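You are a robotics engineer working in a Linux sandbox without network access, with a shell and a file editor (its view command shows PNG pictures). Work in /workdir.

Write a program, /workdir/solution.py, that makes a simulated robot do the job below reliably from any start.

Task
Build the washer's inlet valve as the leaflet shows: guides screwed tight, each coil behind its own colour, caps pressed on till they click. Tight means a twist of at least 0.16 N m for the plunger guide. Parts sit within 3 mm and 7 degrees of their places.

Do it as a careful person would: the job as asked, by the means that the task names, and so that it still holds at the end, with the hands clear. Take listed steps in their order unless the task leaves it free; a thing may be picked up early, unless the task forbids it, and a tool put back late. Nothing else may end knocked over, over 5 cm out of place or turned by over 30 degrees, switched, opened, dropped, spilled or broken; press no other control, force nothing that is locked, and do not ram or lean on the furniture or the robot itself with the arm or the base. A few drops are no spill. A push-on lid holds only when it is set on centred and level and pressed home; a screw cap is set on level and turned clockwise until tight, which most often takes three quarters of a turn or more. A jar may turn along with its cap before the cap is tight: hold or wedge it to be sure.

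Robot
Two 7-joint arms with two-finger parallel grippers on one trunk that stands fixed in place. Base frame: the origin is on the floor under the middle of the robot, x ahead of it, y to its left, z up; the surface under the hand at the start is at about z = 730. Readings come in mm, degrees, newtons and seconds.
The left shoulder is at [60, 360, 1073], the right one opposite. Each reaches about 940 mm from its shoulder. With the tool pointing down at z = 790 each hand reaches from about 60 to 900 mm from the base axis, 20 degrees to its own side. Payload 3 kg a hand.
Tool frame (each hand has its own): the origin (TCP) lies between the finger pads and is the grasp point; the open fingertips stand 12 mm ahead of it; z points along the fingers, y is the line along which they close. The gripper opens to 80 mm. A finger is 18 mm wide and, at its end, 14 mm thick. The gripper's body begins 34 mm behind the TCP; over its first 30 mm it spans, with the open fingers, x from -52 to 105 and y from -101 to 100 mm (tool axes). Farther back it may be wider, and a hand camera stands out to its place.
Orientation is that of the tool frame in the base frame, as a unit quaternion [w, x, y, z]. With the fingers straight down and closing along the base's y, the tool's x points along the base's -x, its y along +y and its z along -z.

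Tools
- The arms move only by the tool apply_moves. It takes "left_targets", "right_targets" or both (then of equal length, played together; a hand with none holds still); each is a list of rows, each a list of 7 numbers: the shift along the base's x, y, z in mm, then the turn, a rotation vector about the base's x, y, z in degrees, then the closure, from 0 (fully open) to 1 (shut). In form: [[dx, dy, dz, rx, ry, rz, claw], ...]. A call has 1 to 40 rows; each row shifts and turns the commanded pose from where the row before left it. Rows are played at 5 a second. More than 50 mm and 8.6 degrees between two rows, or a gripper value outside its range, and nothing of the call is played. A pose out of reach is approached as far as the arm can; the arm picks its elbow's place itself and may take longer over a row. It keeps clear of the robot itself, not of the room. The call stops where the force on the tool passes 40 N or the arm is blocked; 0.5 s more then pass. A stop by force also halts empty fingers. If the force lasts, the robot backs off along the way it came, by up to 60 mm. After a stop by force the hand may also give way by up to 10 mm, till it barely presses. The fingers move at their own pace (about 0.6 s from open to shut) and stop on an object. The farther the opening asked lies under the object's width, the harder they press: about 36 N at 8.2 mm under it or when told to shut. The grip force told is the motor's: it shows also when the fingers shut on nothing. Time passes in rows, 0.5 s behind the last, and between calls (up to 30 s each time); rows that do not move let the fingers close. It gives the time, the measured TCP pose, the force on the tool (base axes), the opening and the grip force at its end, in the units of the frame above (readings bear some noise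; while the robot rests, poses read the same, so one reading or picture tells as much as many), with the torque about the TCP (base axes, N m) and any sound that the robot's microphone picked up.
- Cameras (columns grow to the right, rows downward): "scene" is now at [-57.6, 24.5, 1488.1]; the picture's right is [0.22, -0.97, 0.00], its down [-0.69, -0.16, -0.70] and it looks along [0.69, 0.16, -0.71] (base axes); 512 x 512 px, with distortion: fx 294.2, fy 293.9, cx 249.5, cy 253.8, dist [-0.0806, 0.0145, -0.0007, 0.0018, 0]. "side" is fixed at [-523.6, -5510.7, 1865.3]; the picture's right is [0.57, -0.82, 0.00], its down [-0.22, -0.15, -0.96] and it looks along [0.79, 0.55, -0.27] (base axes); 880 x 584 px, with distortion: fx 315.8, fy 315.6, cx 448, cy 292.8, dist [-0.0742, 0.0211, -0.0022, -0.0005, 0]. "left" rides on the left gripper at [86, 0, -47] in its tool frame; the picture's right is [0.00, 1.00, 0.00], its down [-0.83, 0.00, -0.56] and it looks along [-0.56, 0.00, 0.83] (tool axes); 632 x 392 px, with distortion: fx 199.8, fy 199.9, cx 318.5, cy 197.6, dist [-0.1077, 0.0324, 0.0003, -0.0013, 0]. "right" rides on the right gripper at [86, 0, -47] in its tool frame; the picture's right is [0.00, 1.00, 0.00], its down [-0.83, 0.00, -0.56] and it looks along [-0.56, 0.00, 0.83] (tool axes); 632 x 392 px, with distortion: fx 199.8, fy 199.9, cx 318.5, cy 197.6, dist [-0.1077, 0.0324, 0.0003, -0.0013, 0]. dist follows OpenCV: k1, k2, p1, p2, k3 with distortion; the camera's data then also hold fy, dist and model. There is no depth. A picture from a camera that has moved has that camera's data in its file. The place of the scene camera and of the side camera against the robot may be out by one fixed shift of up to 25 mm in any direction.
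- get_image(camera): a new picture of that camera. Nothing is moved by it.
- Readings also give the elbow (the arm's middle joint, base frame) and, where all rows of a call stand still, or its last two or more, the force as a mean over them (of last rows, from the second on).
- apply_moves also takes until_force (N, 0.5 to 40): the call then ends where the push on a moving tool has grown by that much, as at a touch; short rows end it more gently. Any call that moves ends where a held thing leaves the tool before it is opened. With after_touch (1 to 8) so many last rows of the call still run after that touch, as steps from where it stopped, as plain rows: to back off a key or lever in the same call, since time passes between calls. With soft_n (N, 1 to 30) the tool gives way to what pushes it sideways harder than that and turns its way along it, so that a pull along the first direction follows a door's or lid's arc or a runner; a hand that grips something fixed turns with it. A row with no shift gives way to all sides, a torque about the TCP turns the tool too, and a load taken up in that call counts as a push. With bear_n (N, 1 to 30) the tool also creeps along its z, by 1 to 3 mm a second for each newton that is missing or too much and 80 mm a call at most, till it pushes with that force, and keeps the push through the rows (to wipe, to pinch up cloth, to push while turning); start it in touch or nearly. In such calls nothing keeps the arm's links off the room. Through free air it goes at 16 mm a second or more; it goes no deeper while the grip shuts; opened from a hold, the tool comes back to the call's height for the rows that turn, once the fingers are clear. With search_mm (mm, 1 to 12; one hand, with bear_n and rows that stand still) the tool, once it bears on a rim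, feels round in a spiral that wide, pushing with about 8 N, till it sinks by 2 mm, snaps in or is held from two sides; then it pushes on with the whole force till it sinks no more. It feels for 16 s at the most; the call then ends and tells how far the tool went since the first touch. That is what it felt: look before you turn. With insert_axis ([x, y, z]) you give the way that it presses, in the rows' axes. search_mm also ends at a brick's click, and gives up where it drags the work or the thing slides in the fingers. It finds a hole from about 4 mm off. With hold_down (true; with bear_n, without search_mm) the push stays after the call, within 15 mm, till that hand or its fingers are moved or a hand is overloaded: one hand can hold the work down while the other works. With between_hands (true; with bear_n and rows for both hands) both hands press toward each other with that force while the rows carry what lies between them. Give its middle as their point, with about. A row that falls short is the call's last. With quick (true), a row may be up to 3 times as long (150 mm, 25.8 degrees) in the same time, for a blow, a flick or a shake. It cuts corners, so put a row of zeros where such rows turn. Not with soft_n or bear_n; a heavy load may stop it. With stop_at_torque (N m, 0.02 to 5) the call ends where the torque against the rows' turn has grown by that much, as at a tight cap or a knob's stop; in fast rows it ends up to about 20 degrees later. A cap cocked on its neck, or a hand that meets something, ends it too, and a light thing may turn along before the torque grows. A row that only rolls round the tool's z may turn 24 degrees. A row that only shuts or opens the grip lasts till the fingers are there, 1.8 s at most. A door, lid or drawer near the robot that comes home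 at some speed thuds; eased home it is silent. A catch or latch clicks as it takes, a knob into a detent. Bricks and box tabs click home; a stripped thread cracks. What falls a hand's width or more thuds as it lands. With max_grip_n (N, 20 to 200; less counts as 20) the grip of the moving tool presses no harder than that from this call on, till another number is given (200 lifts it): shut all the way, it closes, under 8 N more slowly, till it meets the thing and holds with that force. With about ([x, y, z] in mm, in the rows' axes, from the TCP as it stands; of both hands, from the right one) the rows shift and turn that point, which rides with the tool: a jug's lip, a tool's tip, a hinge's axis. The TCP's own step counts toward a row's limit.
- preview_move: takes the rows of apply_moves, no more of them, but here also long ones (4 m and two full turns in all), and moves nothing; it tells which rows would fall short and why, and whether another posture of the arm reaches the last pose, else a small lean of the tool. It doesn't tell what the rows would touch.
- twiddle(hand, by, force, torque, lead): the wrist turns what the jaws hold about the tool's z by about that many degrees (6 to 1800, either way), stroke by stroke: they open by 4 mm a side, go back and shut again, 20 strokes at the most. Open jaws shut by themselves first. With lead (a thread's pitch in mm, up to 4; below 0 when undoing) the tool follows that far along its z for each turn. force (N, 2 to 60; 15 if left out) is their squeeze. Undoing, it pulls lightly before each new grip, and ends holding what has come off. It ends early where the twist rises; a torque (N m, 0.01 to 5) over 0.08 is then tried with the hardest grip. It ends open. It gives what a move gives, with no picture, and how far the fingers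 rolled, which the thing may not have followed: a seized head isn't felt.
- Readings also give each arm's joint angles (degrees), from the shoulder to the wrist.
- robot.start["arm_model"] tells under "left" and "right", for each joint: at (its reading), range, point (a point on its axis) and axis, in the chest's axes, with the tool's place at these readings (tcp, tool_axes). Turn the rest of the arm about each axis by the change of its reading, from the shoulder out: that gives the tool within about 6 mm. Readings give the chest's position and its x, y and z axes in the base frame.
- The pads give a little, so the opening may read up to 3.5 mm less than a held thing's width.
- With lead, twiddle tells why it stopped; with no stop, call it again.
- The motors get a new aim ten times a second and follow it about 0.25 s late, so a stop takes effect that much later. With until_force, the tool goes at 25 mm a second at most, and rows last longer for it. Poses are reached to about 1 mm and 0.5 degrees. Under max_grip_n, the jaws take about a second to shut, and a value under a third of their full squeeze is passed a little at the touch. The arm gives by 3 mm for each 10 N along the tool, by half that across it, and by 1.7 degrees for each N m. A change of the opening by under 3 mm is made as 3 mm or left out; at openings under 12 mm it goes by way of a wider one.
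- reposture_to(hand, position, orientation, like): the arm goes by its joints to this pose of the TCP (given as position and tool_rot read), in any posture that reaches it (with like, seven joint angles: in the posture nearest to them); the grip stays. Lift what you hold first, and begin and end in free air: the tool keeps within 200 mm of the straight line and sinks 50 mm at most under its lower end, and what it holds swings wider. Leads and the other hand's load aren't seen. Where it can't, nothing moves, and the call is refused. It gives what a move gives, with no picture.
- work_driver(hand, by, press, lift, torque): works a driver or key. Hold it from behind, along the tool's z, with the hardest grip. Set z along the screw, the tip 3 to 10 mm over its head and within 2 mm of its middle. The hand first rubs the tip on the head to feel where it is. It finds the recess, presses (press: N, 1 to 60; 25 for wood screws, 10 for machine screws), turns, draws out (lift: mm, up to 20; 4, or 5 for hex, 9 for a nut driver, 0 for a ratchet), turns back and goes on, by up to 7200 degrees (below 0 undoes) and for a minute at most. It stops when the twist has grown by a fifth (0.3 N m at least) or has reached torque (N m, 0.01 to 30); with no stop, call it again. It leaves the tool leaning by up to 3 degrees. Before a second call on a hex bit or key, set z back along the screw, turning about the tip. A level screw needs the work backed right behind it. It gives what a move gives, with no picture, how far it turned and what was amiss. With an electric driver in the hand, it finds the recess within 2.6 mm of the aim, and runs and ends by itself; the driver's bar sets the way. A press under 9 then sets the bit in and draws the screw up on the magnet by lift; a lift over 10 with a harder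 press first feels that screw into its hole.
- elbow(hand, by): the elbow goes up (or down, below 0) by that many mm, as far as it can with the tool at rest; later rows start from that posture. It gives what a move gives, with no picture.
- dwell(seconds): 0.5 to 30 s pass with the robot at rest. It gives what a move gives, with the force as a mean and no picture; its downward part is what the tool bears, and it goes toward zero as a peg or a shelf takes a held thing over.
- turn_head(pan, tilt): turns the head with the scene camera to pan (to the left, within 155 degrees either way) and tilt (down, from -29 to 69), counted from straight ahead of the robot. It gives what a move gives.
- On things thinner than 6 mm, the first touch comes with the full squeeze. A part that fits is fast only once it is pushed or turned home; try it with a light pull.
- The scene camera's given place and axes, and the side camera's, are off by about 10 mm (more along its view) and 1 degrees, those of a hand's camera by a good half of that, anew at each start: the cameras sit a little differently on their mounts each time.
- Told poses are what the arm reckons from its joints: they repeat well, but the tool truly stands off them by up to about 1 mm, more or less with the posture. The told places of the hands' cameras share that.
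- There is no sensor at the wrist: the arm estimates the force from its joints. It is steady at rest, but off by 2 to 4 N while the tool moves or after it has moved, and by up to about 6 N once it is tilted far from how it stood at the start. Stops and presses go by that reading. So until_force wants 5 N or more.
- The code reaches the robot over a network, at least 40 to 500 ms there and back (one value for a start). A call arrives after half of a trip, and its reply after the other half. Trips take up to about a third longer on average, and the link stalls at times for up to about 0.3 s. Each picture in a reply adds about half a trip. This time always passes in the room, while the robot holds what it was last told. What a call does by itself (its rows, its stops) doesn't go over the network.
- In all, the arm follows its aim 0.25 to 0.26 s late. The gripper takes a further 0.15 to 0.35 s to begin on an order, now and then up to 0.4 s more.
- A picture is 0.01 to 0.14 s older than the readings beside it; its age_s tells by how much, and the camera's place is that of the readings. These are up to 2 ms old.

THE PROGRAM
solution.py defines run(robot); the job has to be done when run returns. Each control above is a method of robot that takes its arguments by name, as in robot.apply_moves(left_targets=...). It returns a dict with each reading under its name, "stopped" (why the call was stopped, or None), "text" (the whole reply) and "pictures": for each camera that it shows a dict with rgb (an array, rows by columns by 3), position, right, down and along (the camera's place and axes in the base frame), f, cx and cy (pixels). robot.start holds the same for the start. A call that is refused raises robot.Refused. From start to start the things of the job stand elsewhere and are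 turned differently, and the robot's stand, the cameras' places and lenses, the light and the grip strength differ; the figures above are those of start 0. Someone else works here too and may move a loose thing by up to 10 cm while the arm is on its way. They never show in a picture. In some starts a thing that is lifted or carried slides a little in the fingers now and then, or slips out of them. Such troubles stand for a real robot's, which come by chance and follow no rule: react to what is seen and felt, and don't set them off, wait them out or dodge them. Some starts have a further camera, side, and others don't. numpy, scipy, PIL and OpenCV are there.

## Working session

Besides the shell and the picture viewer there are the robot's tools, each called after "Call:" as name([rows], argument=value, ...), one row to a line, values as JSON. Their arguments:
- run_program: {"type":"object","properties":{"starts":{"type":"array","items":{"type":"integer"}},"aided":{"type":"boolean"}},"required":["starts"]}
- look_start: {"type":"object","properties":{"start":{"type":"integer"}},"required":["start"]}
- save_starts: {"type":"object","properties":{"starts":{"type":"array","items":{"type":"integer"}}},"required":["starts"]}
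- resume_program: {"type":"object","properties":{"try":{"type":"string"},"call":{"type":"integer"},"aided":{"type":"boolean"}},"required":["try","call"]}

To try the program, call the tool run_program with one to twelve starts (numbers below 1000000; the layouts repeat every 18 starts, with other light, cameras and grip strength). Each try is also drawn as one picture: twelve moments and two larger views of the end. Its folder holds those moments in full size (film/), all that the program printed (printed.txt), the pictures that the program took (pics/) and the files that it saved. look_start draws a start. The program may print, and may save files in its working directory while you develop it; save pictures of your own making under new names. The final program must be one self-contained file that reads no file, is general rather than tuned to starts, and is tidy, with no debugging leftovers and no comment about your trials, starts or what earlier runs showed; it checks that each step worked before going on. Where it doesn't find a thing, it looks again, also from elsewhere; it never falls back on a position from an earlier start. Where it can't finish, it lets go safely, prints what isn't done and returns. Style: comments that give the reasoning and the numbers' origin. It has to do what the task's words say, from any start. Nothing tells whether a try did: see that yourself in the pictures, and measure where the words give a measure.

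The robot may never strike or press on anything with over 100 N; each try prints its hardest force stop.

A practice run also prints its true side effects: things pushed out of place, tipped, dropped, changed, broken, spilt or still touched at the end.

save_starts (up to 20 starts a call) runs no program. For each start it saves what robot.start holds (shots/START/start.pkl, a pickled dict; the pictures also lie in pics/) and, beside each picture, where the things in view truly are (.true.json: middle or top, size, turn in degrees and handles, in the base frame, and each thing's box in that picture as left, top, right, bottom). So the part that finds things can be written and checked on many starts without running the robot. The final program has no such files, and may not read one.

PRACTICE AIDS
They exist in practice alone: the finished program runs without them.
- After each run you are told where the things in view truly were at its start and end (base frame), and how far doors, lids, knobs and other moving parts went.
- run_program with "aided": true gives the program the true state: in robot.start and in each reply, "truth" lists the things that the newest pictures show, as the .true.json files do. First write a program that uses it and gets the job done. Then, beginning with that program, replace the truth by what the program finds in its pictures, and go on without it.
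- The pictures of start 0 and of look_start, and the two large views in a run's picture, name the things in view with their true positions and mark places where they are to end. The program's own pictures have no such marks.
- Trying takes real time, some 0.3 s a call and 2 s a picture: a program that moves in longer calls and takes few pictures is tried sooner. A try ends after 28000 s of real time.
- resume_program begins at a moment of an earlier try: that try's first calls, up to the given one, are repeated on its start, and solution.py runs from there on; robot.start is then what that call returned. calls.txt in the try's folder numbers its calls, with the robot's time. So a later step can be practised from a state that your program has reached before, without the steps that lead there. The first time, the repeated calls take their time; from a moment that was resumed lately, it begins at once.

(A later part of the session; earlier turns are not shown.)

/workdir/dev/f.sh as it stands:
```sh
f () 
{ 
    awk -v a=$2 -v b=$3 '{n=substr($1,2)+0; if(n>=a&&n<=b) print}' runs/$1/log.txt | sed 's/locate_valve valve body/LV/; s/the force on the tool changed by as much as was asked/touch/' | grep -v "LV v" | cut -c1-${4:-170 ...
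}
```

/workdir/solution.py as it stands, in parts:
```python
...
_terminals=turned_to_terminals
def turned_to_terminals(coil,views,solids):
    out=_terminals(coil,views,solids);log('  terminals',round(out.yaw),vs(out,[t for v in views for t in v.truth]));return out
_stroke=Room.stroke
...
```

Call:
run_program(starts=[55,56,57,59,61,65,67,71], aided=true)

```text
start 55: the program ran to its end; ended at 2147 s after 814 calls; force stops 0; side effects: none; picture: runs/023_start55/film.png
truly, at the start (base frame, mm): diaphragm middle [529.0, 283.0, 741.0], turned -36.0 degrees; plunger middle [888.0, 361.0, 758.0], turned 54.0 degrees; red coil middle [782.0, -185.0, 753.0], turned -90.0 degrees; diaphragm middle [749.0, 333.0, 751.0], turned -96.0 degrees; plunger middle [722.0, 233.0, 758.0], turned -109.0 degrees; blue coil middle [633.0, -109.0, 753.0], turned -142.0 degrees; diaphragm middle [861.0, 268.0, 751.0], turned 82.0 degrees; plunger middle [554.0, 24.0, 758.0], turned 173.0 degrees; yellow coil middle [787.0, -100.0, 753.0], turned -90.0 degrees; inlet filter middle [578.0, 80.0, 762.0], turned 133.0 degrees; plunger guide middle [790.0, 250.0, 771.0], turned -90.0 degrees; coil cap middle [712.0, -94.0, 746.0], turned 76.0 degrees; plunger guide middle [805.0, 330.0, 771.0], turned -90.0 degrees; coil cap middle [695.0, -142.0, 746.0], turned -90.0 degrees; plunger guide middle [690.0, 365.0, 771.0], turned -90.0 degrees; coil cap middle [712.0, -184.0, 746.0], turned 76.0 degrees
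truly, at the end (base frame, mm): diaphragm middle [791.0, 79.0, 781.0], turned -35.0 degrees; plunger middle [935.0, 104.0, 735.0], turned 176.0 degrees; red coil middle [782.0, -185.0, 753.0], turned -90.0 degrees; diaphragm middle [791.0, 16.0, 781.0], turned -111.0 degrees; plunger middle [791.0, 144.0, 799.0], turned -109.0 degrees; blue coil middle [633.0, -109.0, 753.0], turned -142.0 degrees; diaphragm middle [791.0, 144.0, 781.0], turned 67.0 degrees; plunger middle [791.0, 79.0, 799.0], turned 180.0 degrees; yellow coil middle [787.0, -100.0, 753.0], turned -90.0 degrees; inlet filter middle [578.0, 80.0, 762.0], turned 133.0 degrees; plunger guide middle [790.0, 250.0, 771.0], turned -90.0 degrees; coil cap middle [712.0, -94.0, 746.0], turned 76.0 degrees; plunger guide middle [805.0, 330.0, 771.0], turned -90.0 degrees; coil cap middle [695.0, -142.0, 746.0], turned -90.0 degrees; plunger guide middle [690.0, 365.0, 771.0], turned -90.0 degrees; coil cap middle [712.0, -184.0, 746.0], turned 76.0 degrees
diaphragm at the blue seat: dropped on purpose
plunger at the blue seat: dropped on purpose
plunger at the yellow seat: dropped on purpose
plunger at the yellow seat: the plunger is out of reach
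plunger at the yellow seat: the plunger is out of reach
plunger at the yellow seat: the plunger is out of reach
plunger at the yellow seat: the plunger is out of reach
plunger at the yellow seat: the plunger is out of reach
Not done: plunger at the yellow seat, guide at the red seat, guide at the blue seat, guide at the yellow seat, red coil at the red seat, blue coil at the blue seat, yellow coil at the yellow seat, cap at the red seat, cap at the blue seat, cap at the yellow seat, filter at the inlet

start 56: the simulator could not run this start; take another

start 57: the program ran to its end; ended at 2580 s after 801 calls; force stops 0; side effects: none; picture: runs/023_start57/film.png
truly, at the start (base frame, mm): diaphragm middle [691.0, 293.0, 751.0], turned -133.0 degrees; plunger middle [532.0, -62.0, 758.0], turned -131.0 degrees; red coil middle [682.0, -285.0, 753.0], turned -90.0 degrees; diaphragm middle [522.0, -10.0, 751.0], turned -61.0 degrees; plunger middle [780.0, 12.0, 758.0], turned -162.0 degrees; blue coil middle [512.0, -190.0, 753.0], turned -90.0 degrees; diaphragm middle [521.0, 288.0, 751.0], turned -87.0 degrees; plunger middle [764.0, -85.0, 758.0], turned 134.0 degrees; yellow coil middle [687.0, -200.0, 753.0], turned -90.0 degrees; inlet filter middle [474.0, -244.0, 762.0], turned 86.0 degrees; plunger guide middle [707.0, 140.0, 760.0], turned -78.0 degrees; coil cap middle [595.0, -180.0, 746.0], turned -90.0 degrees; plunger guide middle [705.0, 230.0, 771.0], turned -90.0 degrees; coil cap middle [595.0, -242.0, 746.0], turned -90.0 degrees; plunger guide middle [590.0, 265.0, 771.0], turned -90.0 degrees; coil cap middle [602.0, -292.0, 746.0], turned -80.0 degrees
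truly, at the end (base frame, mm): diaphragm middle [691.0, -20.0, 781.0], turned -147.0 degrees; plunger middle [691.0, -20.0, 799.0], turned -130.0 degrees; red coil middle [682.0, -285.0, 753.0], turned -90.0 degrees; diaphragm middle [691.0, 44.0, 781.0], turned -61.0 degrees; plunger middle [691.0, 44.0, 799.0], turned -162.0 degrees; blue coil middle [512.0, -190.0, 753.0], turned -90.0 degrees; diaphragm middle [691.0, -85.0, 781.0], turned -117.0 degrees; plunger middle [856.0, -80.0, 735.0], turned 10.0 degrees; yellow coil middle [687.0, -200.0, 753.0], turned -90.0 degrees; inlet filter middle [474.0, -244.0, 762.0], turned 86.0 degrees; plunger guide middle [741.0, 148.0, 760.0], turned 12.0 degrees; coil cap middle [595.0, -180.0, 746.0], turned -90.0 degrees; plunger guide middle [705.0, 230.0, 771.0], turned -90.0 degrees; coil cap middle [595.0, -242.0, 746.0], turned -90.0 degrees; plunger guide middle [590.0, 265.0, 771.0], turned -90.0 degrees; coil cap middle [602.0, -292.0, 746.0], turned -80.0 degrees
diaphragm at the blue seat: the diaphragm isn't where it was
plunger at the blue seat: dropped on purpose
plunger at the yellow seat: the plunger isn't where it was
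plunger at the yellow seat: the plunger isn't where it was
plunger at the yellow seat: the plunger is out of reach
plunger at the yellow seat: the plunger is out of reach
plunger at the yellow seat: the plunger is out of reach
plunger at the yellow seat: the plunger is out of reach
Not done: plunger at the yellow seat, guide at the red seat, guide at the blue seat, guide at the yellow seat, red coil at the red seat, blue coil at the blue seat, yellow coil at the yellow seat, cap at the red seat, cap at the blue seat, cap at the yellow seat, filter at the inlet

start 59: the program crashed; ended at 1150 s after 471 calls; force stops 0; side effects: none; picture: runs/023_start59/film.png
truly, at the start (base frame, mm): diaphragm middle [512.0, 115.0, 751.0], turned -79.0 degrees; plunger middle [616.0, 1.0, 758.0], turned -60.0 degrees; red coil middle [732.0, -185.0, 753.0], turned -90.0 degrees; diaphragm middle [578.0, -38.0, 751.0], turned -165.0 degrees; plunger middle [755.0, 378.0, 758.0], turned -78.0 degrees; blue coil middle [562.0, -90.0, 753.0], turned -90.0 degrees; diaphragm middle [607.0, 183.0, 751.0], turned -105.0 degrees; plunger middle [623.0, 63.0, 758.0], turned 30.0 degrees; yellow coil middle [737.0, -100.0, 753.0], turned -90.0 degrees; inlet filter middle [591.0, 78.0, 762.0], turned 17.0 degrees; plunger guide middle [727.0, 275.0, 760.0], turned 155.0 degrees; coil cap middle [645.0, -80.0, 746.0], turned -90.0 degrees; plunger guide middle [755.0, 330.0, 771.0], turned -90.0 degrees; coil cap middle [645.0, -142.0, 746.0], turned -90.0 degrees; plunger guide middle [640.0, 365.0, 771.0], turned -90.0 degrees; coil cap middle [645.0, -204.0, 746.0], turned -90.0 degrees
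truly, at the end (base frame, mm): red coil middle [742.0, 144.0, 810.0], turned -90.0 degrees; blue coil middle [563.0, -90.0, 753.0], turned -90.0 degrees; yellow coil middle [738.0, -100.0, 753.0], turned -90.0 degrees; inlet filter middle [591.0, 78.0, 762.0], turned 17.0 degrees; plunger guide middle [741.0, 16.0, 801.0], turned 44.0 degrees; coil cap middle [645.0, -80.0, 746.0], turned -90.0 degrees; plunger guide middle [740.0, 144.0, 801.0], turned -100.0 degrees; coil cap middle [645.0, -142.0, 746.0], turned -90.0 degrees; plunger guide middle [741.0, 80.0, 801.0], turned -104.0 degrees; coil cap middle [645.0, -204.0, 746.0], turned -90.0 degrees; valve body middle [715.0, 80.0, 761.0], turned -90.0 degrees; valve kit board middle [670.0, 80.0, 741.0], turned -90.0 degrees; leaflet middle [1000.0, 99.0, 863.0], turned -84.0 degrees
diaphragm at the red seat: dropped on purpose
diaphragm at the yellow seat: dropped on purpose
red coil at the red seat: dropped on purpose
Traceback (most recent call last):
  File "solution.py", line 1789, in run
    try: _run(Proxy(robot))
         ~~~~^^^^^^^^^^^^^^
  File "solution.py", line 1670, in run
    stage()
    ~~~~~^^
  File "solution.py", line 1650, in work
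    self.perform(step)
    ~~~~~~~~~~~~^^^^^^
  File "solution.py", line 1627, in perform
    self.mount(step)
    ~~~~~~~~~~^^^^^^
  File "solution.py", line 1510, in mount
    self.confirm(step, self.look_near(step) if step.kind in COILS.values() else [hand.look()])
    ~~~~~~~~~~~~^^^^^^^^^^^^^^^^^^^^^^^^^^^^^^^^^^^^^^^^^^^^^^^^^^^^^^^^^^^^^^^^^^^^^^^^^^^^^^
  File "solution.py", line 1380, in confirm
    height = self.gauge(step, views)
  File "solution.py", line 1779, in gauge
    out=_gauge(s,step,views)
  File "solution.py", line 1367, in gauge
    if abs(wrap(turned_to_terminals(seen, views, solids, 0.3).yaw - home.yaw)) > 5:
                ~~~~~~~~~~~~~~~~~~~^^^^^^^^^^^^^^^^^^^^^^^^^^
TypeError: turned_to_terminals() takes 3 positional arguments but 4 were given

start 61: the simulator could not run this start; take another

start 65: the simulator could not run this start; take another

start 67: the program crashed; ended at 1411 s after 576 calls; force stops 0; side effects: none; picture: runs/023_start67/film.png
truly, at the start (base frame, mm): diaphragm middle [627.0, 142.0, 751.0], turned 124.0 degrees; plunger middle [456.0, 179.0, 758.0], turned -46.0 degrees; red coil middle [687.0, -263.0, 753.0], turned 0.0 degrees; diaphragm middle [484.0, -5.0, 751.0], turned 35.0 degrees; plunger middle [683.0, 188.0, 758.0], turned -100.0 degrees; blue coil middle [512.0, -190.0, 753.0], turned -90.0 degrees; diaphragm middle [490.0, 295.0, 751.0], turned -20.0 degrees; plunger middle [629.0, -173.0, 758.0], turned -137.0 degrees; yellow coil middle [687.0, -200.0, 753.0], turned -90.0 degrees; inlet filter middle [509.0, -320.0, 762.0], turned 0.0 degrees; plunger guide middle [683.0, 136.0, 760.0], turned -172.0 degrees; coil cap middle [595.0, -180.0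, 746.0], turned -90.0 degrees; plunger guide middle [705.0, 230.0, 771.0], turned -90.0 degrees; coil cap middle [595.0, -242.0, 746.0], turned -90.0 degrees; plunger guide middle [590.0, 265.0, 771.0], turned -90.0 degrees; coil cap middle [595.0, -304.0, 746.0], turned -90.0 degrees
truly, at the end (base frame, mm): red coil middle [693.0, 45.0, 810.0], turned -90.0 degrees; blue coil middle [512.0, -190.0, 753.0], turned -90.0 degrees; yellow coil middle [687.0, -200.0, 753.0], turned -90.0 degrees; inlet filter middle [509.0, -320.0, 762.0], turned 0.0 degrees; plunger guide middle [691.0, -20.0, 801.0], turned 44.0 degrees; coil cap middle [593.0, -200.0, 746.0], turned -80.0 degrees; plunger guide middle [690.0, 44.0, 801.0], turned -91.0 degrees; coil cap middle [595.0, -242.0, 746.0], turned -90.0 degrees; plunger guide middle [691.0, -84.0, 807.0], turned 120.0 degrees; coil cap middle [595.0, -304.0, 746.0], turned -90.0 degrees; valve body middle [665.0, -20.0, 761.0], turned -90.0 degrees; valve kit board middle [620.0, -20.0, 741.0], turned -90.0 degrees; leaflet middle [939.0, 71.0, 863.0], turned -85.0 degrees
guide at the blue seat: dropped on purpose
guide at the yellow seat: dropped on purpose
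guide at the yellow seat: dropped on purpose
guide at the yellow seat: dropped on purpose
Traceback (most recent call last):
  File "solution.py", line 1789, in run
    try: _run(Proxy(robot))
         ~~~~^^^^^^^^^^^^^^
  File "solution.py", line 1670, in run
    stage()
    ~~~~~^^
  File "solution.py", line 1650, in work
    self.perform(step)
    ~~~~~~~~~~~~^^^^^^
  File "solution.py", line 1627, in perform
    self.mount(step)
    ~~~~~~~~~~^^^^^^
  File "solution.py", line 1510, in mount
    self.confirm(step, self.look_near(step) if step.kind in COILS.values() else [hand.look()])
    ~~~~~~~~~~~~^^^^^^^^^^^^^^^^^^^^^^^^^^^^^^^^^^^^^^^^^^^^^^^^^^^^^^^^^^^^^^^^^^^^^^^^^^^^^^
  File "solution.py", line 1380, in confirm
    height = self.gauge(step, views)
  File "solution.py", line 1779, in gauge
    out=_gauge(s,step,views)
  File "solution.py", line 1367, in gauge
    if abs(wrap(turned_to_terminals(seen, views, solids, 0.3).yaw - home.yaw)) > 5:
                ~~~~~~~~~~~~~~~~~~~^^^^^^^^^^^^^^^^^^^^^^^^^^
TypeError: turned_to_terminals() takes 3 positional arguments but 4 were given

start 71: the program crashed; ended at 1046 s after 397 calls; force stops 0; side effects: none; picture: runs/023_start71/film.png
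truly, at the start (base frame, mm): diaphragm middle [690.0, 194.0, 751.0], turned 7.0 degrees; plunger middle [780.0, 270.0, 758.0], turned -141.0 degrees; red coil middle [732.0, -285.0, 753.0], turned -90.0 degrees; diaphragm middle [808.0, 171.0, 751.0], turned 98.0 degrees; plunger middle [487.0, 224.0, 748.0], turned 106.0 degrees; blue coil middle [593.0, -185.0, 753.0], turned -42.0 degrees; diaphragm middle [593.0, 29.0, 751.0], turned 4.0 degrees; plunger middle [833.0, -40.0, 758.0], turned -55.0 degrees; yellow coil middle [737.0, -200.0, 753.0], turned -90.0 degrees; inlet filter middle [794.0, -273.0, 762.0], turned 118.0 degrees; plunger guide middle [740.0, 150.0, 771.0], turned -90.0 degrees; coil cap middle [661.0, -170.0, 746.0], turned -47.0 degrees; plunger guide middle [755.0, 230.0, 771.0], turned -90.0 degrees; coil cap middle [645.0, -242.0, 746.0], turned -90.0 degrees; plunger guide middle [640.0, 265.0, 771.0], turned -90.0 degrees; coil cap middle [645.0, -304.0, 746.0], turned -90.0 degrees
truly, at the end (base frame, mm): red coil middle [744.0, 44.0, 810.0], turned -90.0 degrees; blue coil middle [593.0, -185.0, 753.0], turned -42.0 degrees; yellow coil middle [738.0, -200.0, 753.0], turned -90.0 degrees; inlet filter middle [794.0, -273.0, 762.0], turned 118.0 degrees; plunger guide middle [740.0, 44.0, 801.0], turned -91.0 degrees; coil cap middle [661.0, -170.0, 746.0], turned -47.0 degrees; plunger guide middle [741.0, -20.0, 801.0], turned -91.0 degrees; coil cap middle [645.0, -242.0, 746.0], turned -90.0 degrees; plunger guide middle [741.0, -84.0, 801.0], turned -105.0 degrees; coil cap middle [645.0, -304.0, 746.0], turned -90.0 degrees; valve body middle [715.0, -21.0, 761.0], turned -90.0 degrees; valve kit board middle [670.0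, -20.0, 741.0], turned -90.0 degrees; leaflet middle [1005.0, -47.0, 863.0], turned -97.0 degrees
guide at the yellow seat: dropped on purpose
red coil at the red seat: the right hand was stopped on its way
Traceback (most recent call last):
  File "solution.py", line 1789, in run
    try: _run(Proxy(robot))
         ~~~~^^^^^^^^^^^^^^
  File "solution.py", line 1670, in run
    stage()
    ~~~~~^^
  File "solution.py", line 1650, in work
    self.perform(step)
    ~~~~~~~~~~~~^^^^^^
  File "solution.py", line 1627, in perform
    self.mount(step)
    ~~~~~~~~~~^^^^^^
  File "solution.py", line 1510, in mount
    self.confirm(step, self.look_near(step) if step.kind in COILS.values() else [hand.look()])
    ~~~~~~~~~~~~^^^^^^^^^^^^^^^^^^^^^^^^^^^^^^^^^^^^^^^^^^^^^^^^^^^^^^^^^^^^^^^^^^^^^^^^^^^^^^
  File "solution.py", line 1380, in confirm
    height = self.gauge(step, views)
  File "solution.py", line 1779, in gauge
    out=_gauge(s,step,views)
  File "solution.py", line 1367, in gauge
    if abs(wrap(turned_to_terminals(seen, views, solids, 0.3).yaw - home.yaw)) > 5:
                ~~~~~~~~~~~~~~~~~~~^^^^^^^^^^^^^^^^^^^^^^^^^^
TypeError: turned_to_terminals() takes 3 positional arguments but 4 were given
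```

```bash
cd /workdir; ls -d runs/023*; for r in 56 61 65; do ls -la runs/023_start$r 2>/dev/null | head -12; tail -2 runs/023_start$r/log.txt 2>/dev/null| cut -c1-200; done; sed -i 's/def turned_to_terminals(coil,views,solids):/def turned_to_terminals(coil,views,*a):/; s/_terminals(coil,views,solids);/_terminals(coil,views,*a);/' dev/hooks.py; python3 dev/sum.py 023_start55 023_start57 023_start59 023_start67 023_start71 | grep -v "^ \+File\|^    [~a-z]\|Traceback" | cut -c1-330
```

```text
runs/023_start55
runs/023_start56
runs/023_start57
runs/023_start59
runs/023_start61
runs/023_start65
runs/023_start67
runs/023_start71
total 43160
drwxr-xr-x  4 agent agent     4096 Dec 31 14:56 .
drwxr-xr-x 56 agent agent     4096 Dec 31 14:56 ..
drwxr-xr-x  2 agent agent    12288 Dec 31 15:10 .link
-rw-r--r--  1 agent agent     7722 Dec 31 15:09 log.txt
-rw-r--r--  1 agent agent    16836 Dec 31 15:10 moves.txt
drwxr-xr-x  2 agent agent     4096 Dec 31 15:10 pics
-rw-r--r--  1 agent agent       98 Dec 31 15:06 printed.txt
-rw-r--r--  1 agent agent 44037067 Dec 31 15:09 rec.pkl
-rw-r--r--  1 agent agent    88419 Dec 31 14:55 solution.py
[214 522s]      plunger [-223.   -13.2   18. ] 0.35 tilt 0 err [ 0.1 -0.2 -0.1] tilt 0/0 head -90/-161
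[214 522s]      MISS plunger [-12.4 290.3  18.3] tilt 0
total 40428
drwxr-xr-x  4 agent agent     4096 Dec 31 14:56 .
drwxr-xr-x 56 agent agent     4096 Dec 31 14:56 ..
drwxr-xr-x  2 agent agent    12288 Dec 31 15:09 .link
-rw-r--r--  1 agent agent     4623 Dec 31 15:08 log.txt
-rw-r--r--  1 agent agent    15055 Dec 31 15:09 moves.txt
drwxr-xr-x  2 agent agent     4096 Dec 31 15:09 pics
-rw-r--r--  1 agent agent       49 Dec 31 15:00 printed.txt
-rw-r--r--  1 agent agent 41250384 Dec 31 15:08 rec.pkl
-rw-r--r--  1 agent agent    88419 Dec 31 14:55 solution.py
[162 442s]      diaphragm [-39.7 -37.2  18.9] 0.29 tilt 102 err [-0.7  0.1 -0.2] tilt 102/103 head 176/-123
[183 519s]    l repos {'hand': 'left', 'position': [560.0, 570.0, 950.0], 'orientation': [0, 0, 1, 0], 'like': [-20, 10, -2, 125, 1, 45, -23]} z 949.5 gap 79.8 F [0.2, -0.3, 0.7] M [0.05, 0.11, 0.03] 
total 55480
drwxr-xr-x  4 agent agent     4096 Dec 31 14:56 .
drwxr-xr-x 56 agent agent     4096 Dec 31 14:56 ..
drwxr-xr-x  2 agent agent    20480 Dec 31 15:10 .link
-rw-r--r--  1 agent agent     7038 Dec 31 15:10 log.txt
-rw-r--r--  1 agent agent    21372 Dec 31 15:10 moves.txt
drwxr-xr-x  2 agent agent    12288 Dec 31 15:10 pics
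-rw-r--r--  1 agent agent      187 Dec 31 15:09 printed.txt
-rw-r--r--  1 agent agent 56634038 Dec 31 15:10 rec.pkl
-rw-r--r--  1 agent agent    88419 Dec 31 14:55 solution.py
[263 667s]   gauge diaphragm v3 sc 0.65 moved [ 0.4 -0.3  0.5] 1.5 err [ 0.2  0.5 -0.7] tilt 1/0 head -90/-90
[288 711s]   locate_valve valve body v4 sc 0.84 moved [ 0.4 -0.5  0. ] 0.0 
== 023_start55 [814 2147s] end
  [34 16/0/16] 60 INJECT drop of diaphragm at [-42.2 253.  108.4]; 
63 diaphragm at the blue seat: dropped on purpose
   71 gauge NONE diaphragm at the blue seat; 75 gauge NONE diaphragm at the blue seat; [100 15/1/12] 158 INJECT drop of plunger at [ 0.1 -0.1 98.5]; 
161 plunger at the blue seat: dropped on purpose
   [194 11/5/12] 204 INJECT drop of plunger at [ 35.3  61.7 129.3]; 
207 plunger at the yellow seat: dropped on purpose
   215 gauge NONE plunger at the yellow seat; 219 gauge NONE plunger at the yellow seat; [244 11/5/12] 244 MISS plunger [144.5  24.6  -4.7] tilt 90; [249 11/5/14] 249 MISS plunger [144.5  24.6  -4.7] tilt 90; [286 11/5/32] 286 MISS plunger [144.5  24.6  -4.7] tilt 90; [291 11/5/34] 291 MISS plunger [144.5  24.6  -4.7] tilt 90; 
295 plan plunger [145.2  21.5   1.9] 0s None 
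295 plan plunger [145.2  21.5   1.9] 0s None 
295 plunger at the yellow seat: the plunger is out of reach
   303 gauge NONE plunger at the yellow seat; 307 gauge NONE plunger at the yellow seat; [332 11/5/12] 332 MISS plunger [144.1  24.7  -4.6] tilt 90; [337 11/5/14] [341 11/5/16] 341 MISS plunger [144.1  24.7  -4.6] tilt 90; [382 11/5/36] 382 MISS plunger [144.1  24.7  -4.6] tilt 90; [420 11/5/54] 420 MISS plunger [144.1  24.7  -4
428 plan plunger [ 137.2 -220.9   13.4] 0s None 
428 plan plunger [ 137.2 -220.9   13.4] 0s None 
428 plunger at the yellow seat: the plunger is out of reach
   437 gauge NONE plunger at the yellow seat; 441 gauge NONE plunger at the yellow seat; [466 11/5/12] 466 MISS plunger [144.4  24.6  -4.7] tilt 90; [470 11/5/14] [475 11/5/16] [512 11/5/34] [550 11/5/52] 
555 plan plunger [145.8  23.9  -6. ] 0s None 
555 plan plunger [145.8  23.9  -6. ] 0s None 
555 plunger at the yellow seat: the plunger is out of reach
   563 gauge NONE plunger at the yellow seat; 567 gauge NONE plunger at the yellow seat; [592 11/5/12] 592 MISS plunger [144.3  24.7  -4.8] tilt 90; [596 11/5/14] [601 11/5/16] 601 MISS plunger [144.3  24.7  -4.8] tilt 90; [638 11/5/34] 638 MISS plunger [144.3  24.7  -4.8] tilt 90; [676 11/5/52] 676 MISS plunger [144.3  24.7  -4
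680 plan plunger [ 140.4 -213.4    8. ] 0s None 
680 plan plunger [ 140.4 -213.4    8. ] 0s None 
680 plan plunger [ 140.4 -213.4    8. ] 0s None 
680 plunger at the yellow seat: the plunger is out of reach
   689 gauge NONE plunger at the yellow seat; 693 gauge NONE plunger at the yellow seat; [718 11/5/12] 718 MISS plunger [144.2  24.3  -4.2] tilt 90; [723 11/5/14] [727 11/5/16] 727 MISS plunger [144.2  24.3  -4.2] tilt 90; [768 11/5/36] 768 MISS plunger [144.2  24.3  -4.2] tilt 90; [806 11/5/54] 806 MISS plunger [144.2  24.3  -4
811 plan plunger [141.6  24.   12.9] 0s None 
811 plan plunger [141.6  24.   12.9] 0s None 
811 plunger at the yellow seat: the plunger is out of reach
814 Not done: plunger at the yellow seat, guide at the red seat, guide at the blue seat, guide at the yellow seat, red coil at the red seat, blue co
  
== 023_start57 [801 2580s] end
  [34 16/0/16] 
57 diaphragm at the blue seat: the diaphragm isn't where it was
   65 gauge NONE diaphragm at the blue seat; 69 gauge NONE diaphragm at the blue seat; [94 15/1/12] 153 INJECT drop of plunger at [ 23.8 -21.8  99.5]; 
156 plunger at the blue seat: dropped on purpose
   164 gauge NONE plunger at the blue seat; 168 gauge NONE plunger at the blue seat; [194 12/4/12] 194 MISS plunger [164.8 -60.2  -5. ] tilt 90; [199 12/4/14] 199 MISS plunger [164.8 -60.2  -5. ] tilt 90; [203 12/4/16] 203 MISS plunger [164.8 -60.2  -5. ] tilt 90; [244 12/4/36] 244 MISS plunger [164.8 -60.2  -5. ] tilt 90; [249 
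269 plunger at the yellow seat: the plunger isn't where it was
   277 gauge NONE plunger at the yellow seat; 282 gauge NONE plunger at the yellow seat; [308 11/5/12] 308 MISS plunger [165.  -59.8  -4.9] tilt 90; R [314 11/5/14] 314 MISS plunger [165.  -59.8  -4.9] tilt 90; [318 11/5/16] 318 MISS plunger [165.  -59.8  -4.9] tilt 90; [355 11/5/34] 355 MISS plunger [165.  -59.8  -4.9] tilt 90;
405 plunger at the yellow seat: the plunger isn't where it was
   413 gauge NONE plunger at the yellow seat; 417 gauge NONE plunger at the yellow seat; [443 11/5/12] 443 MISS plunger [165.  -59.9  -5.1] tilt 90; [448 11/5/14] 448 MISS plunger [165.  -59.9  -5.1] tilt 90; [452 11/5/16] 452 MISS plunger [165.  -59.9  -5.1] tilt 90; [489 11/5/34] 489 MISS plunger [165.  -59.9  -5.1] tilt 90; 
494 plan plunger [134.7 226.2  12.5] 1s None 
494 plan plunger [134.7 226.2  12.5] 1s None 
494 plunger at the yellow seat: the plunger is out of reach
   502 gauge NONE plunger at the yellow seat; 507 gauge NONE plunger at the yellow seat; [533 11/5/12] 533 MISS plunger [165.1 -60.2  -5.2] tilt 90; [538 11/5/14] 538 MISS plunger [165.1 -60.2  -5.2] tilt 90; [542 11/5/16] 542 MISS plunger [165.1 -60.2  -5.2] tilt 90; [579 11/5/34] 579 MISS plunger [165.1 -60.2  -5.2] tilt 90; [
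625 plan plunger [161.8 -60.   -5.1] 0s None 
625 plan plunger [161.8 -60.   -5.1] 0s None 
625 plunger at the yellow seat: the plunger is out of reach
   633 gauge NONE plunger at the yellow seat; 637 gauge NONE plunger at the yellow seat; [663 11/5/12] 663 MISS plunger [165.2 -60.1  -5. ] tilt 90; [668 11/5/14] 668 MISS plunger [165.2 -60.1  -5. ] tilt 90; [672 11/5/16] 672 MISS plunger [165.2 -60.1  -5. ] tilt 90; [709 11/5/34] 709 MISS plunger [165.2 -60.1  -5. ] tilt 90; [
755 plan plunger [164.6 -59.6  -5.6] 0s None 
755 plan plunger [164.6 -59.6  -5.6] 0s None 
755 plunger at the yellow seat: the plunger is out of reach
   763 gauge NONE plunger at the yellow seat; 767 gauge NONE plunger at the yellow seat; [793 11/5/12] 793 MISS plunger [165.  -60.3  -5.2] tilt 90; 
798 plan plunger [ 57.  154.2   4.1] 1s None 
798 plan plunger [ 57.  154.2   4.1] 4s None 
798 plunger at the yellow seat: the plunger is out of reach
801 Not done: plunger at the yellow seat, guide at the red seat, guide at the blue seat, guide at the yellow seat, red coil at the red seat, blue co
  
== 023_start59 
  [34 16/0/16] 44 INJECT drop of diaphragm at [-26.4  71.7  78.4]; 
47 diaphragm at the red seat: dropped on purpose
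   55 gauge NONE diaphragm at the red seat; 59 gauge NONE diaphragm at the red seat; [84 16/0/12] 126 INJECT drop of diaphragm at [  0.1 -64.   78. ]; 
129 diaphragm at the yellow seat: dropped on purpose
   [162 13/3/12] 192:plun:touch809 277:guid:touch830 333:guid:touch789 349:guid:touch830 403 INJECT drop of red coil at [ -11.  -264.8  133.4]; 
404 red r apply {} z 873.8 gap 46.7 F [-0.2, -0.9, -0.1]  ['heard: thud']
406 red coil at the red seat: dropped on purpose
   415 gauge NONE red coil at the red seat; 419 gauge NONE red coil at the red seat; [444 7/9/12] 
         ~~~~^^^^^^^^^^^^^^ 
                ~~~~~~~~~~~~~~~~~~~^^^^^^^^^^^^^^^^^^^^^^^^^^ 
TypeError: turned_to_terminals() takes 3 positional arguments but 4 were given
== 023_start67 
  [34 16/0/16] 80:diap:touch798 147:guid:touch829 194 INJECT drop of guide at [-99.2 284.4 163.7]; 
197 guide at the blue seat: dropped on purpose
   205 gauge NONE guide at the blue seat; 209 gauge NONE guide at the blue seat; [234 9/7/12] 
239 plan guide [ -3.  123.1  21.4] 3s None 251:guid:touch764 285:guid:touch830 332 INJECT drop of guide at [-36.3  63.1 164.3]; 
335 guide at the yellow seat: dropped on purpose
   343 gauge NONE guide at the yellow seat; R 349 gauge NONE guide at the yellow seat; [375 8/8/12] 
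379 plan guide [-146.3   62.3   19.1] 2s None 391:guid:touch762 392:guid:touch762 411:guid:touch794 423 INJECT drop of guide at [-47.  -27.1 148.9]; 
426 guide at the yellow seat: dropped on purpose
   434 gauge NONE guide at the yellow seat; R 440 gauge NONE guide at the yellow seat; [466 8/8/12] 
471 plan guide [ -79.4 -147.6   18.5] 1s None 483:guid:touch759 484:guid:touch759 513 INJECT drop of guide at [ -0.2 -64.1 148.8]; 
516 guide at the yellow seat: dropped on purpose
   R [551 7/9/12] 
         ~~~~^^^^^^^^^^^^^^ 
                ~~~~~~~~~~~~~~~~~~~^^^^^^^^^^^^^^^^^^^^^^^^^^ 
TypeError: turned_to_terminals() takes 3 positional arguments but 4 were given
== 023_start71 
  [34 16/0/16] 199:guid:touch829 246 INJECT drop of guide at [  0.4 -64.2 148.9]; 
249 guide at the yellow seat: dropped on purpose
   [282 7/9/12] 
333 red r apply {} z 868.1 gap 0.0 F [-0.6, -0.1, -1.9] STOP  4 the held thing left the tool 
333 red coil at the red seat: the right hand was stopped on its way
   341 gauge NONE red coil at the red seat; 345 gauge NONE red coil at the red seat; [371 7/9/12] 
         ~~~~^^^^^^^^^^^^^^ 
                ~~~~~~~~~~~~~~~~~~~^^^^^^^^^^^^^^^^^^^^^^^^^^ 
TypeError: turned_to_terminals() takes 3 positional arguments but 4 were given
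```

```bash
cd /workdir && python3 dev/sum.py 023_start56 023_start61 023_start65 | cut -c1-330; . dev/f.sh; f 023_start56 185 215 150 | grep -v gauge; f 023_start57 50 58; f 023_start67 235 262 | grep -v gauge
```

```text
== 023_start56 [214 522s]      MISS plunger [-12.4 290.
  [34 16/0/16] 
71 plan diaphragm [-13.2 361.5   0.3] 2s None 83:diap:touch758 84:diap:touch758 102:diap:touch764 103:diap:touch764 114 INJECT drop of diaphragm at [-136.4  124.9   77.8]; 
117 diaphragm at the yellow seat: dropped on purpose
   125 gauge NONE diaphragm at the yellow seat; 129 gauge NONE diaphragm at the yellow seat; R [155 14/2/12] [160 14/2/14] 169 INJECT drop of diaphragm at [ -0.3 -63.9  78. ]; 
172 diaphragm at the yellow seat: dropped on purpose
   [205 13/3/12] [214 13/3/16] 214 MISS plunger [-12.4 290.3  18.3] tilt 0;
== 023_start61 [183 519s]    l repos {'hand': 'left', '
  [34 16/0/16] R 78 INJECT drop of diaphragm at [-23.5 -44.2  77.9]; 
81 diaphragm at the yellow seat: dropped on purpose
   89 gauge NONE diaphragm at the yellow seat; 93 gauge NONE diaphragm at the yellow seat; [119 14/2/12] [123 14/2/14] R [162 14/2/32] R
== 023_start65 [288 711s]   locate_valve valve body v4 
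  [34 16/0/16] 44 INJECT drop of diaphragm at [-69.2 174.4  77.9]; 
47 diaphragm at the red seat: dropped on purpose
   55 gauge NONE diaphragm at the red seat; 59 gauge NONE diaphragm at the red seat; [84 16/0/12] 109 INJECT drop of diaphragm at [-88.9  21.7  78.2]; 
112 diaphragm at the blue seat: dropped on purpose
   120 gauge NONE diaphragm at the blue seat; 124 gauge NONE diaphragm at the blue seat; [150 15/1/12] 160 INJECT drop of diaphragm at [-28.6   6.8  78.2]; 
163 diaphragm at the blue seat: dropped on purpose
   171 gauge NONE diaphragm at the blue seat; 175 gauge NONE diaphragm at the blue seat; [200 15/1/12] 
205 plan diaphragm [-46.7  90.9  19.3] 1s None 217:diap:touch757 218:diap:touch757 
224 plan diaphragm [-165.6   33.6   12.8] 4s None 236:diap:touch753 248 INJECT drop of diaphragm at [-46.2 117.   92.2]; 
251 diaphragm at the blue seat: dropped on purpose
   259 gauge NONE diaphragm at the blue seat; 263 gauge NONE diaphragm at the blue seat;
[205 472s] search 13 fitted 3 views 12 32s valve [641.4  79.7 739.7] -0.01 leaflet [160.8  75.6  -7. ] -4.1
[205 472s]      guide [ 13.  120.8  20.6] 0.47 tilt 90 err [0.2 0.6 0.5] tilt 90/90 head -6/-97
[205 472s]      filter [-186.2 -358.5   -0.7] 0.42 tilt 89 err [ 0.5  0.5 -0.8] tilt 89/90 head -88/-179
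[205 472s]      plunger [-11.6 289.9  18. ] 0.37 tilt 0 err [ 0.7 -0.3 -0.1] tilt 0/0 head -90/-65
[205 472s]      plunger [-223.   -13.3   18. ] 0.31 tilt 0 err [ 0.1 -0.2 -0.1] tilt 0/0 head -90/-161
[214 522s] search 13 fitted 3 views 16 55s valve [641.4  79.7 739.7] -0.01 leaflet [160.8  75.6  -7. ] -4.1
[214 522s]      guide [ 13.1 121.   20.3] 0.45 tilt 90 err [0.2 0.8 0.2] tilt 90/90 head -5/-97
[214 522s]      filter [-186.2 -358.5   -0.7] 0.41 tilt 89 err [ 0.5  0.5 -0.8] tilt 89/90 head -88/-179
[214 522s]      plunger [-228.5   25.3    2.4] 0.35 tilt 78 err [ -5.5  38.3 -15.6] tilt 78/0 head 89/-161
[214 522s]      plunger [-223.   -13.2   18. ] 0.35 tilt 0 err [ 0.1 -0.2 -0.1] tilt 0/0 head -90/-161
[214 522s]      MISS plunger [-12.4 290.3  18.3] tilt 0
[50 126s]   gauge diaphragm v1 sc 0.62 moved [ 0.1 -0.1  1.2] 0.3 err [0.2 0.2 1.2] tilt 0/0 head -90/-61
[53 133s] plan diaphragm [ -0.1 312.8  11. ] 1s left [-30.   0.] -> [-30.   0.] lv 11 c 12.0 skew 0 play 14
[57 142s]   take diaphragm v2 sc 0.05 moved [ 0.1  4.7 -0.6] 0.0 err [56.9 77.7 -0.5] tilt 0/0 head -90/-132
[57 142s] PRINT diaphragm at the blue seat: the diaphragm isn't where it was
[239 535s]   inspect guide v2 sc 0.68 moved [ 0.4 -0.4  0.6] 0.3 err [-0.4  0.   1.4] tilt 90/90 head -172/-82
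[239 535s] plan guide [ -3.  123.1  21.4] 3s None
[241 535s] plan guide [ -3.  123.1  21.4] 1s left [  7.5 -18. ] -> [-120.   -17.8] lv 27 c 13.0 skew 0 play 14
[245 547s]   take guide v2 sc 0.73 moved [ 0.1 -0.1 -0.7] 0.0 err [-0.3 -0.1  0.7] tilt 90/90 head -172/-82
[251 563s]    l apply {'until_force': 6} z 764.2 gap 16.1 F [-0.4, 0.2, 0.7] M [0.15, -0.05, 0.13] STOP  11 touch 
[258 576s]   inspect guide v2 sc 0.69 moved [-9.5  5.5  0.6] 15.1 err [ 0.1 -0.6  1.2] tilt 90/90 head 45/135
[260 576s] plan guide [-174.5   70.5   20.2] 1s left [45. 39.] -> [  0.  -51.3] lv 18 c 22.5 skew 0 play 14
```

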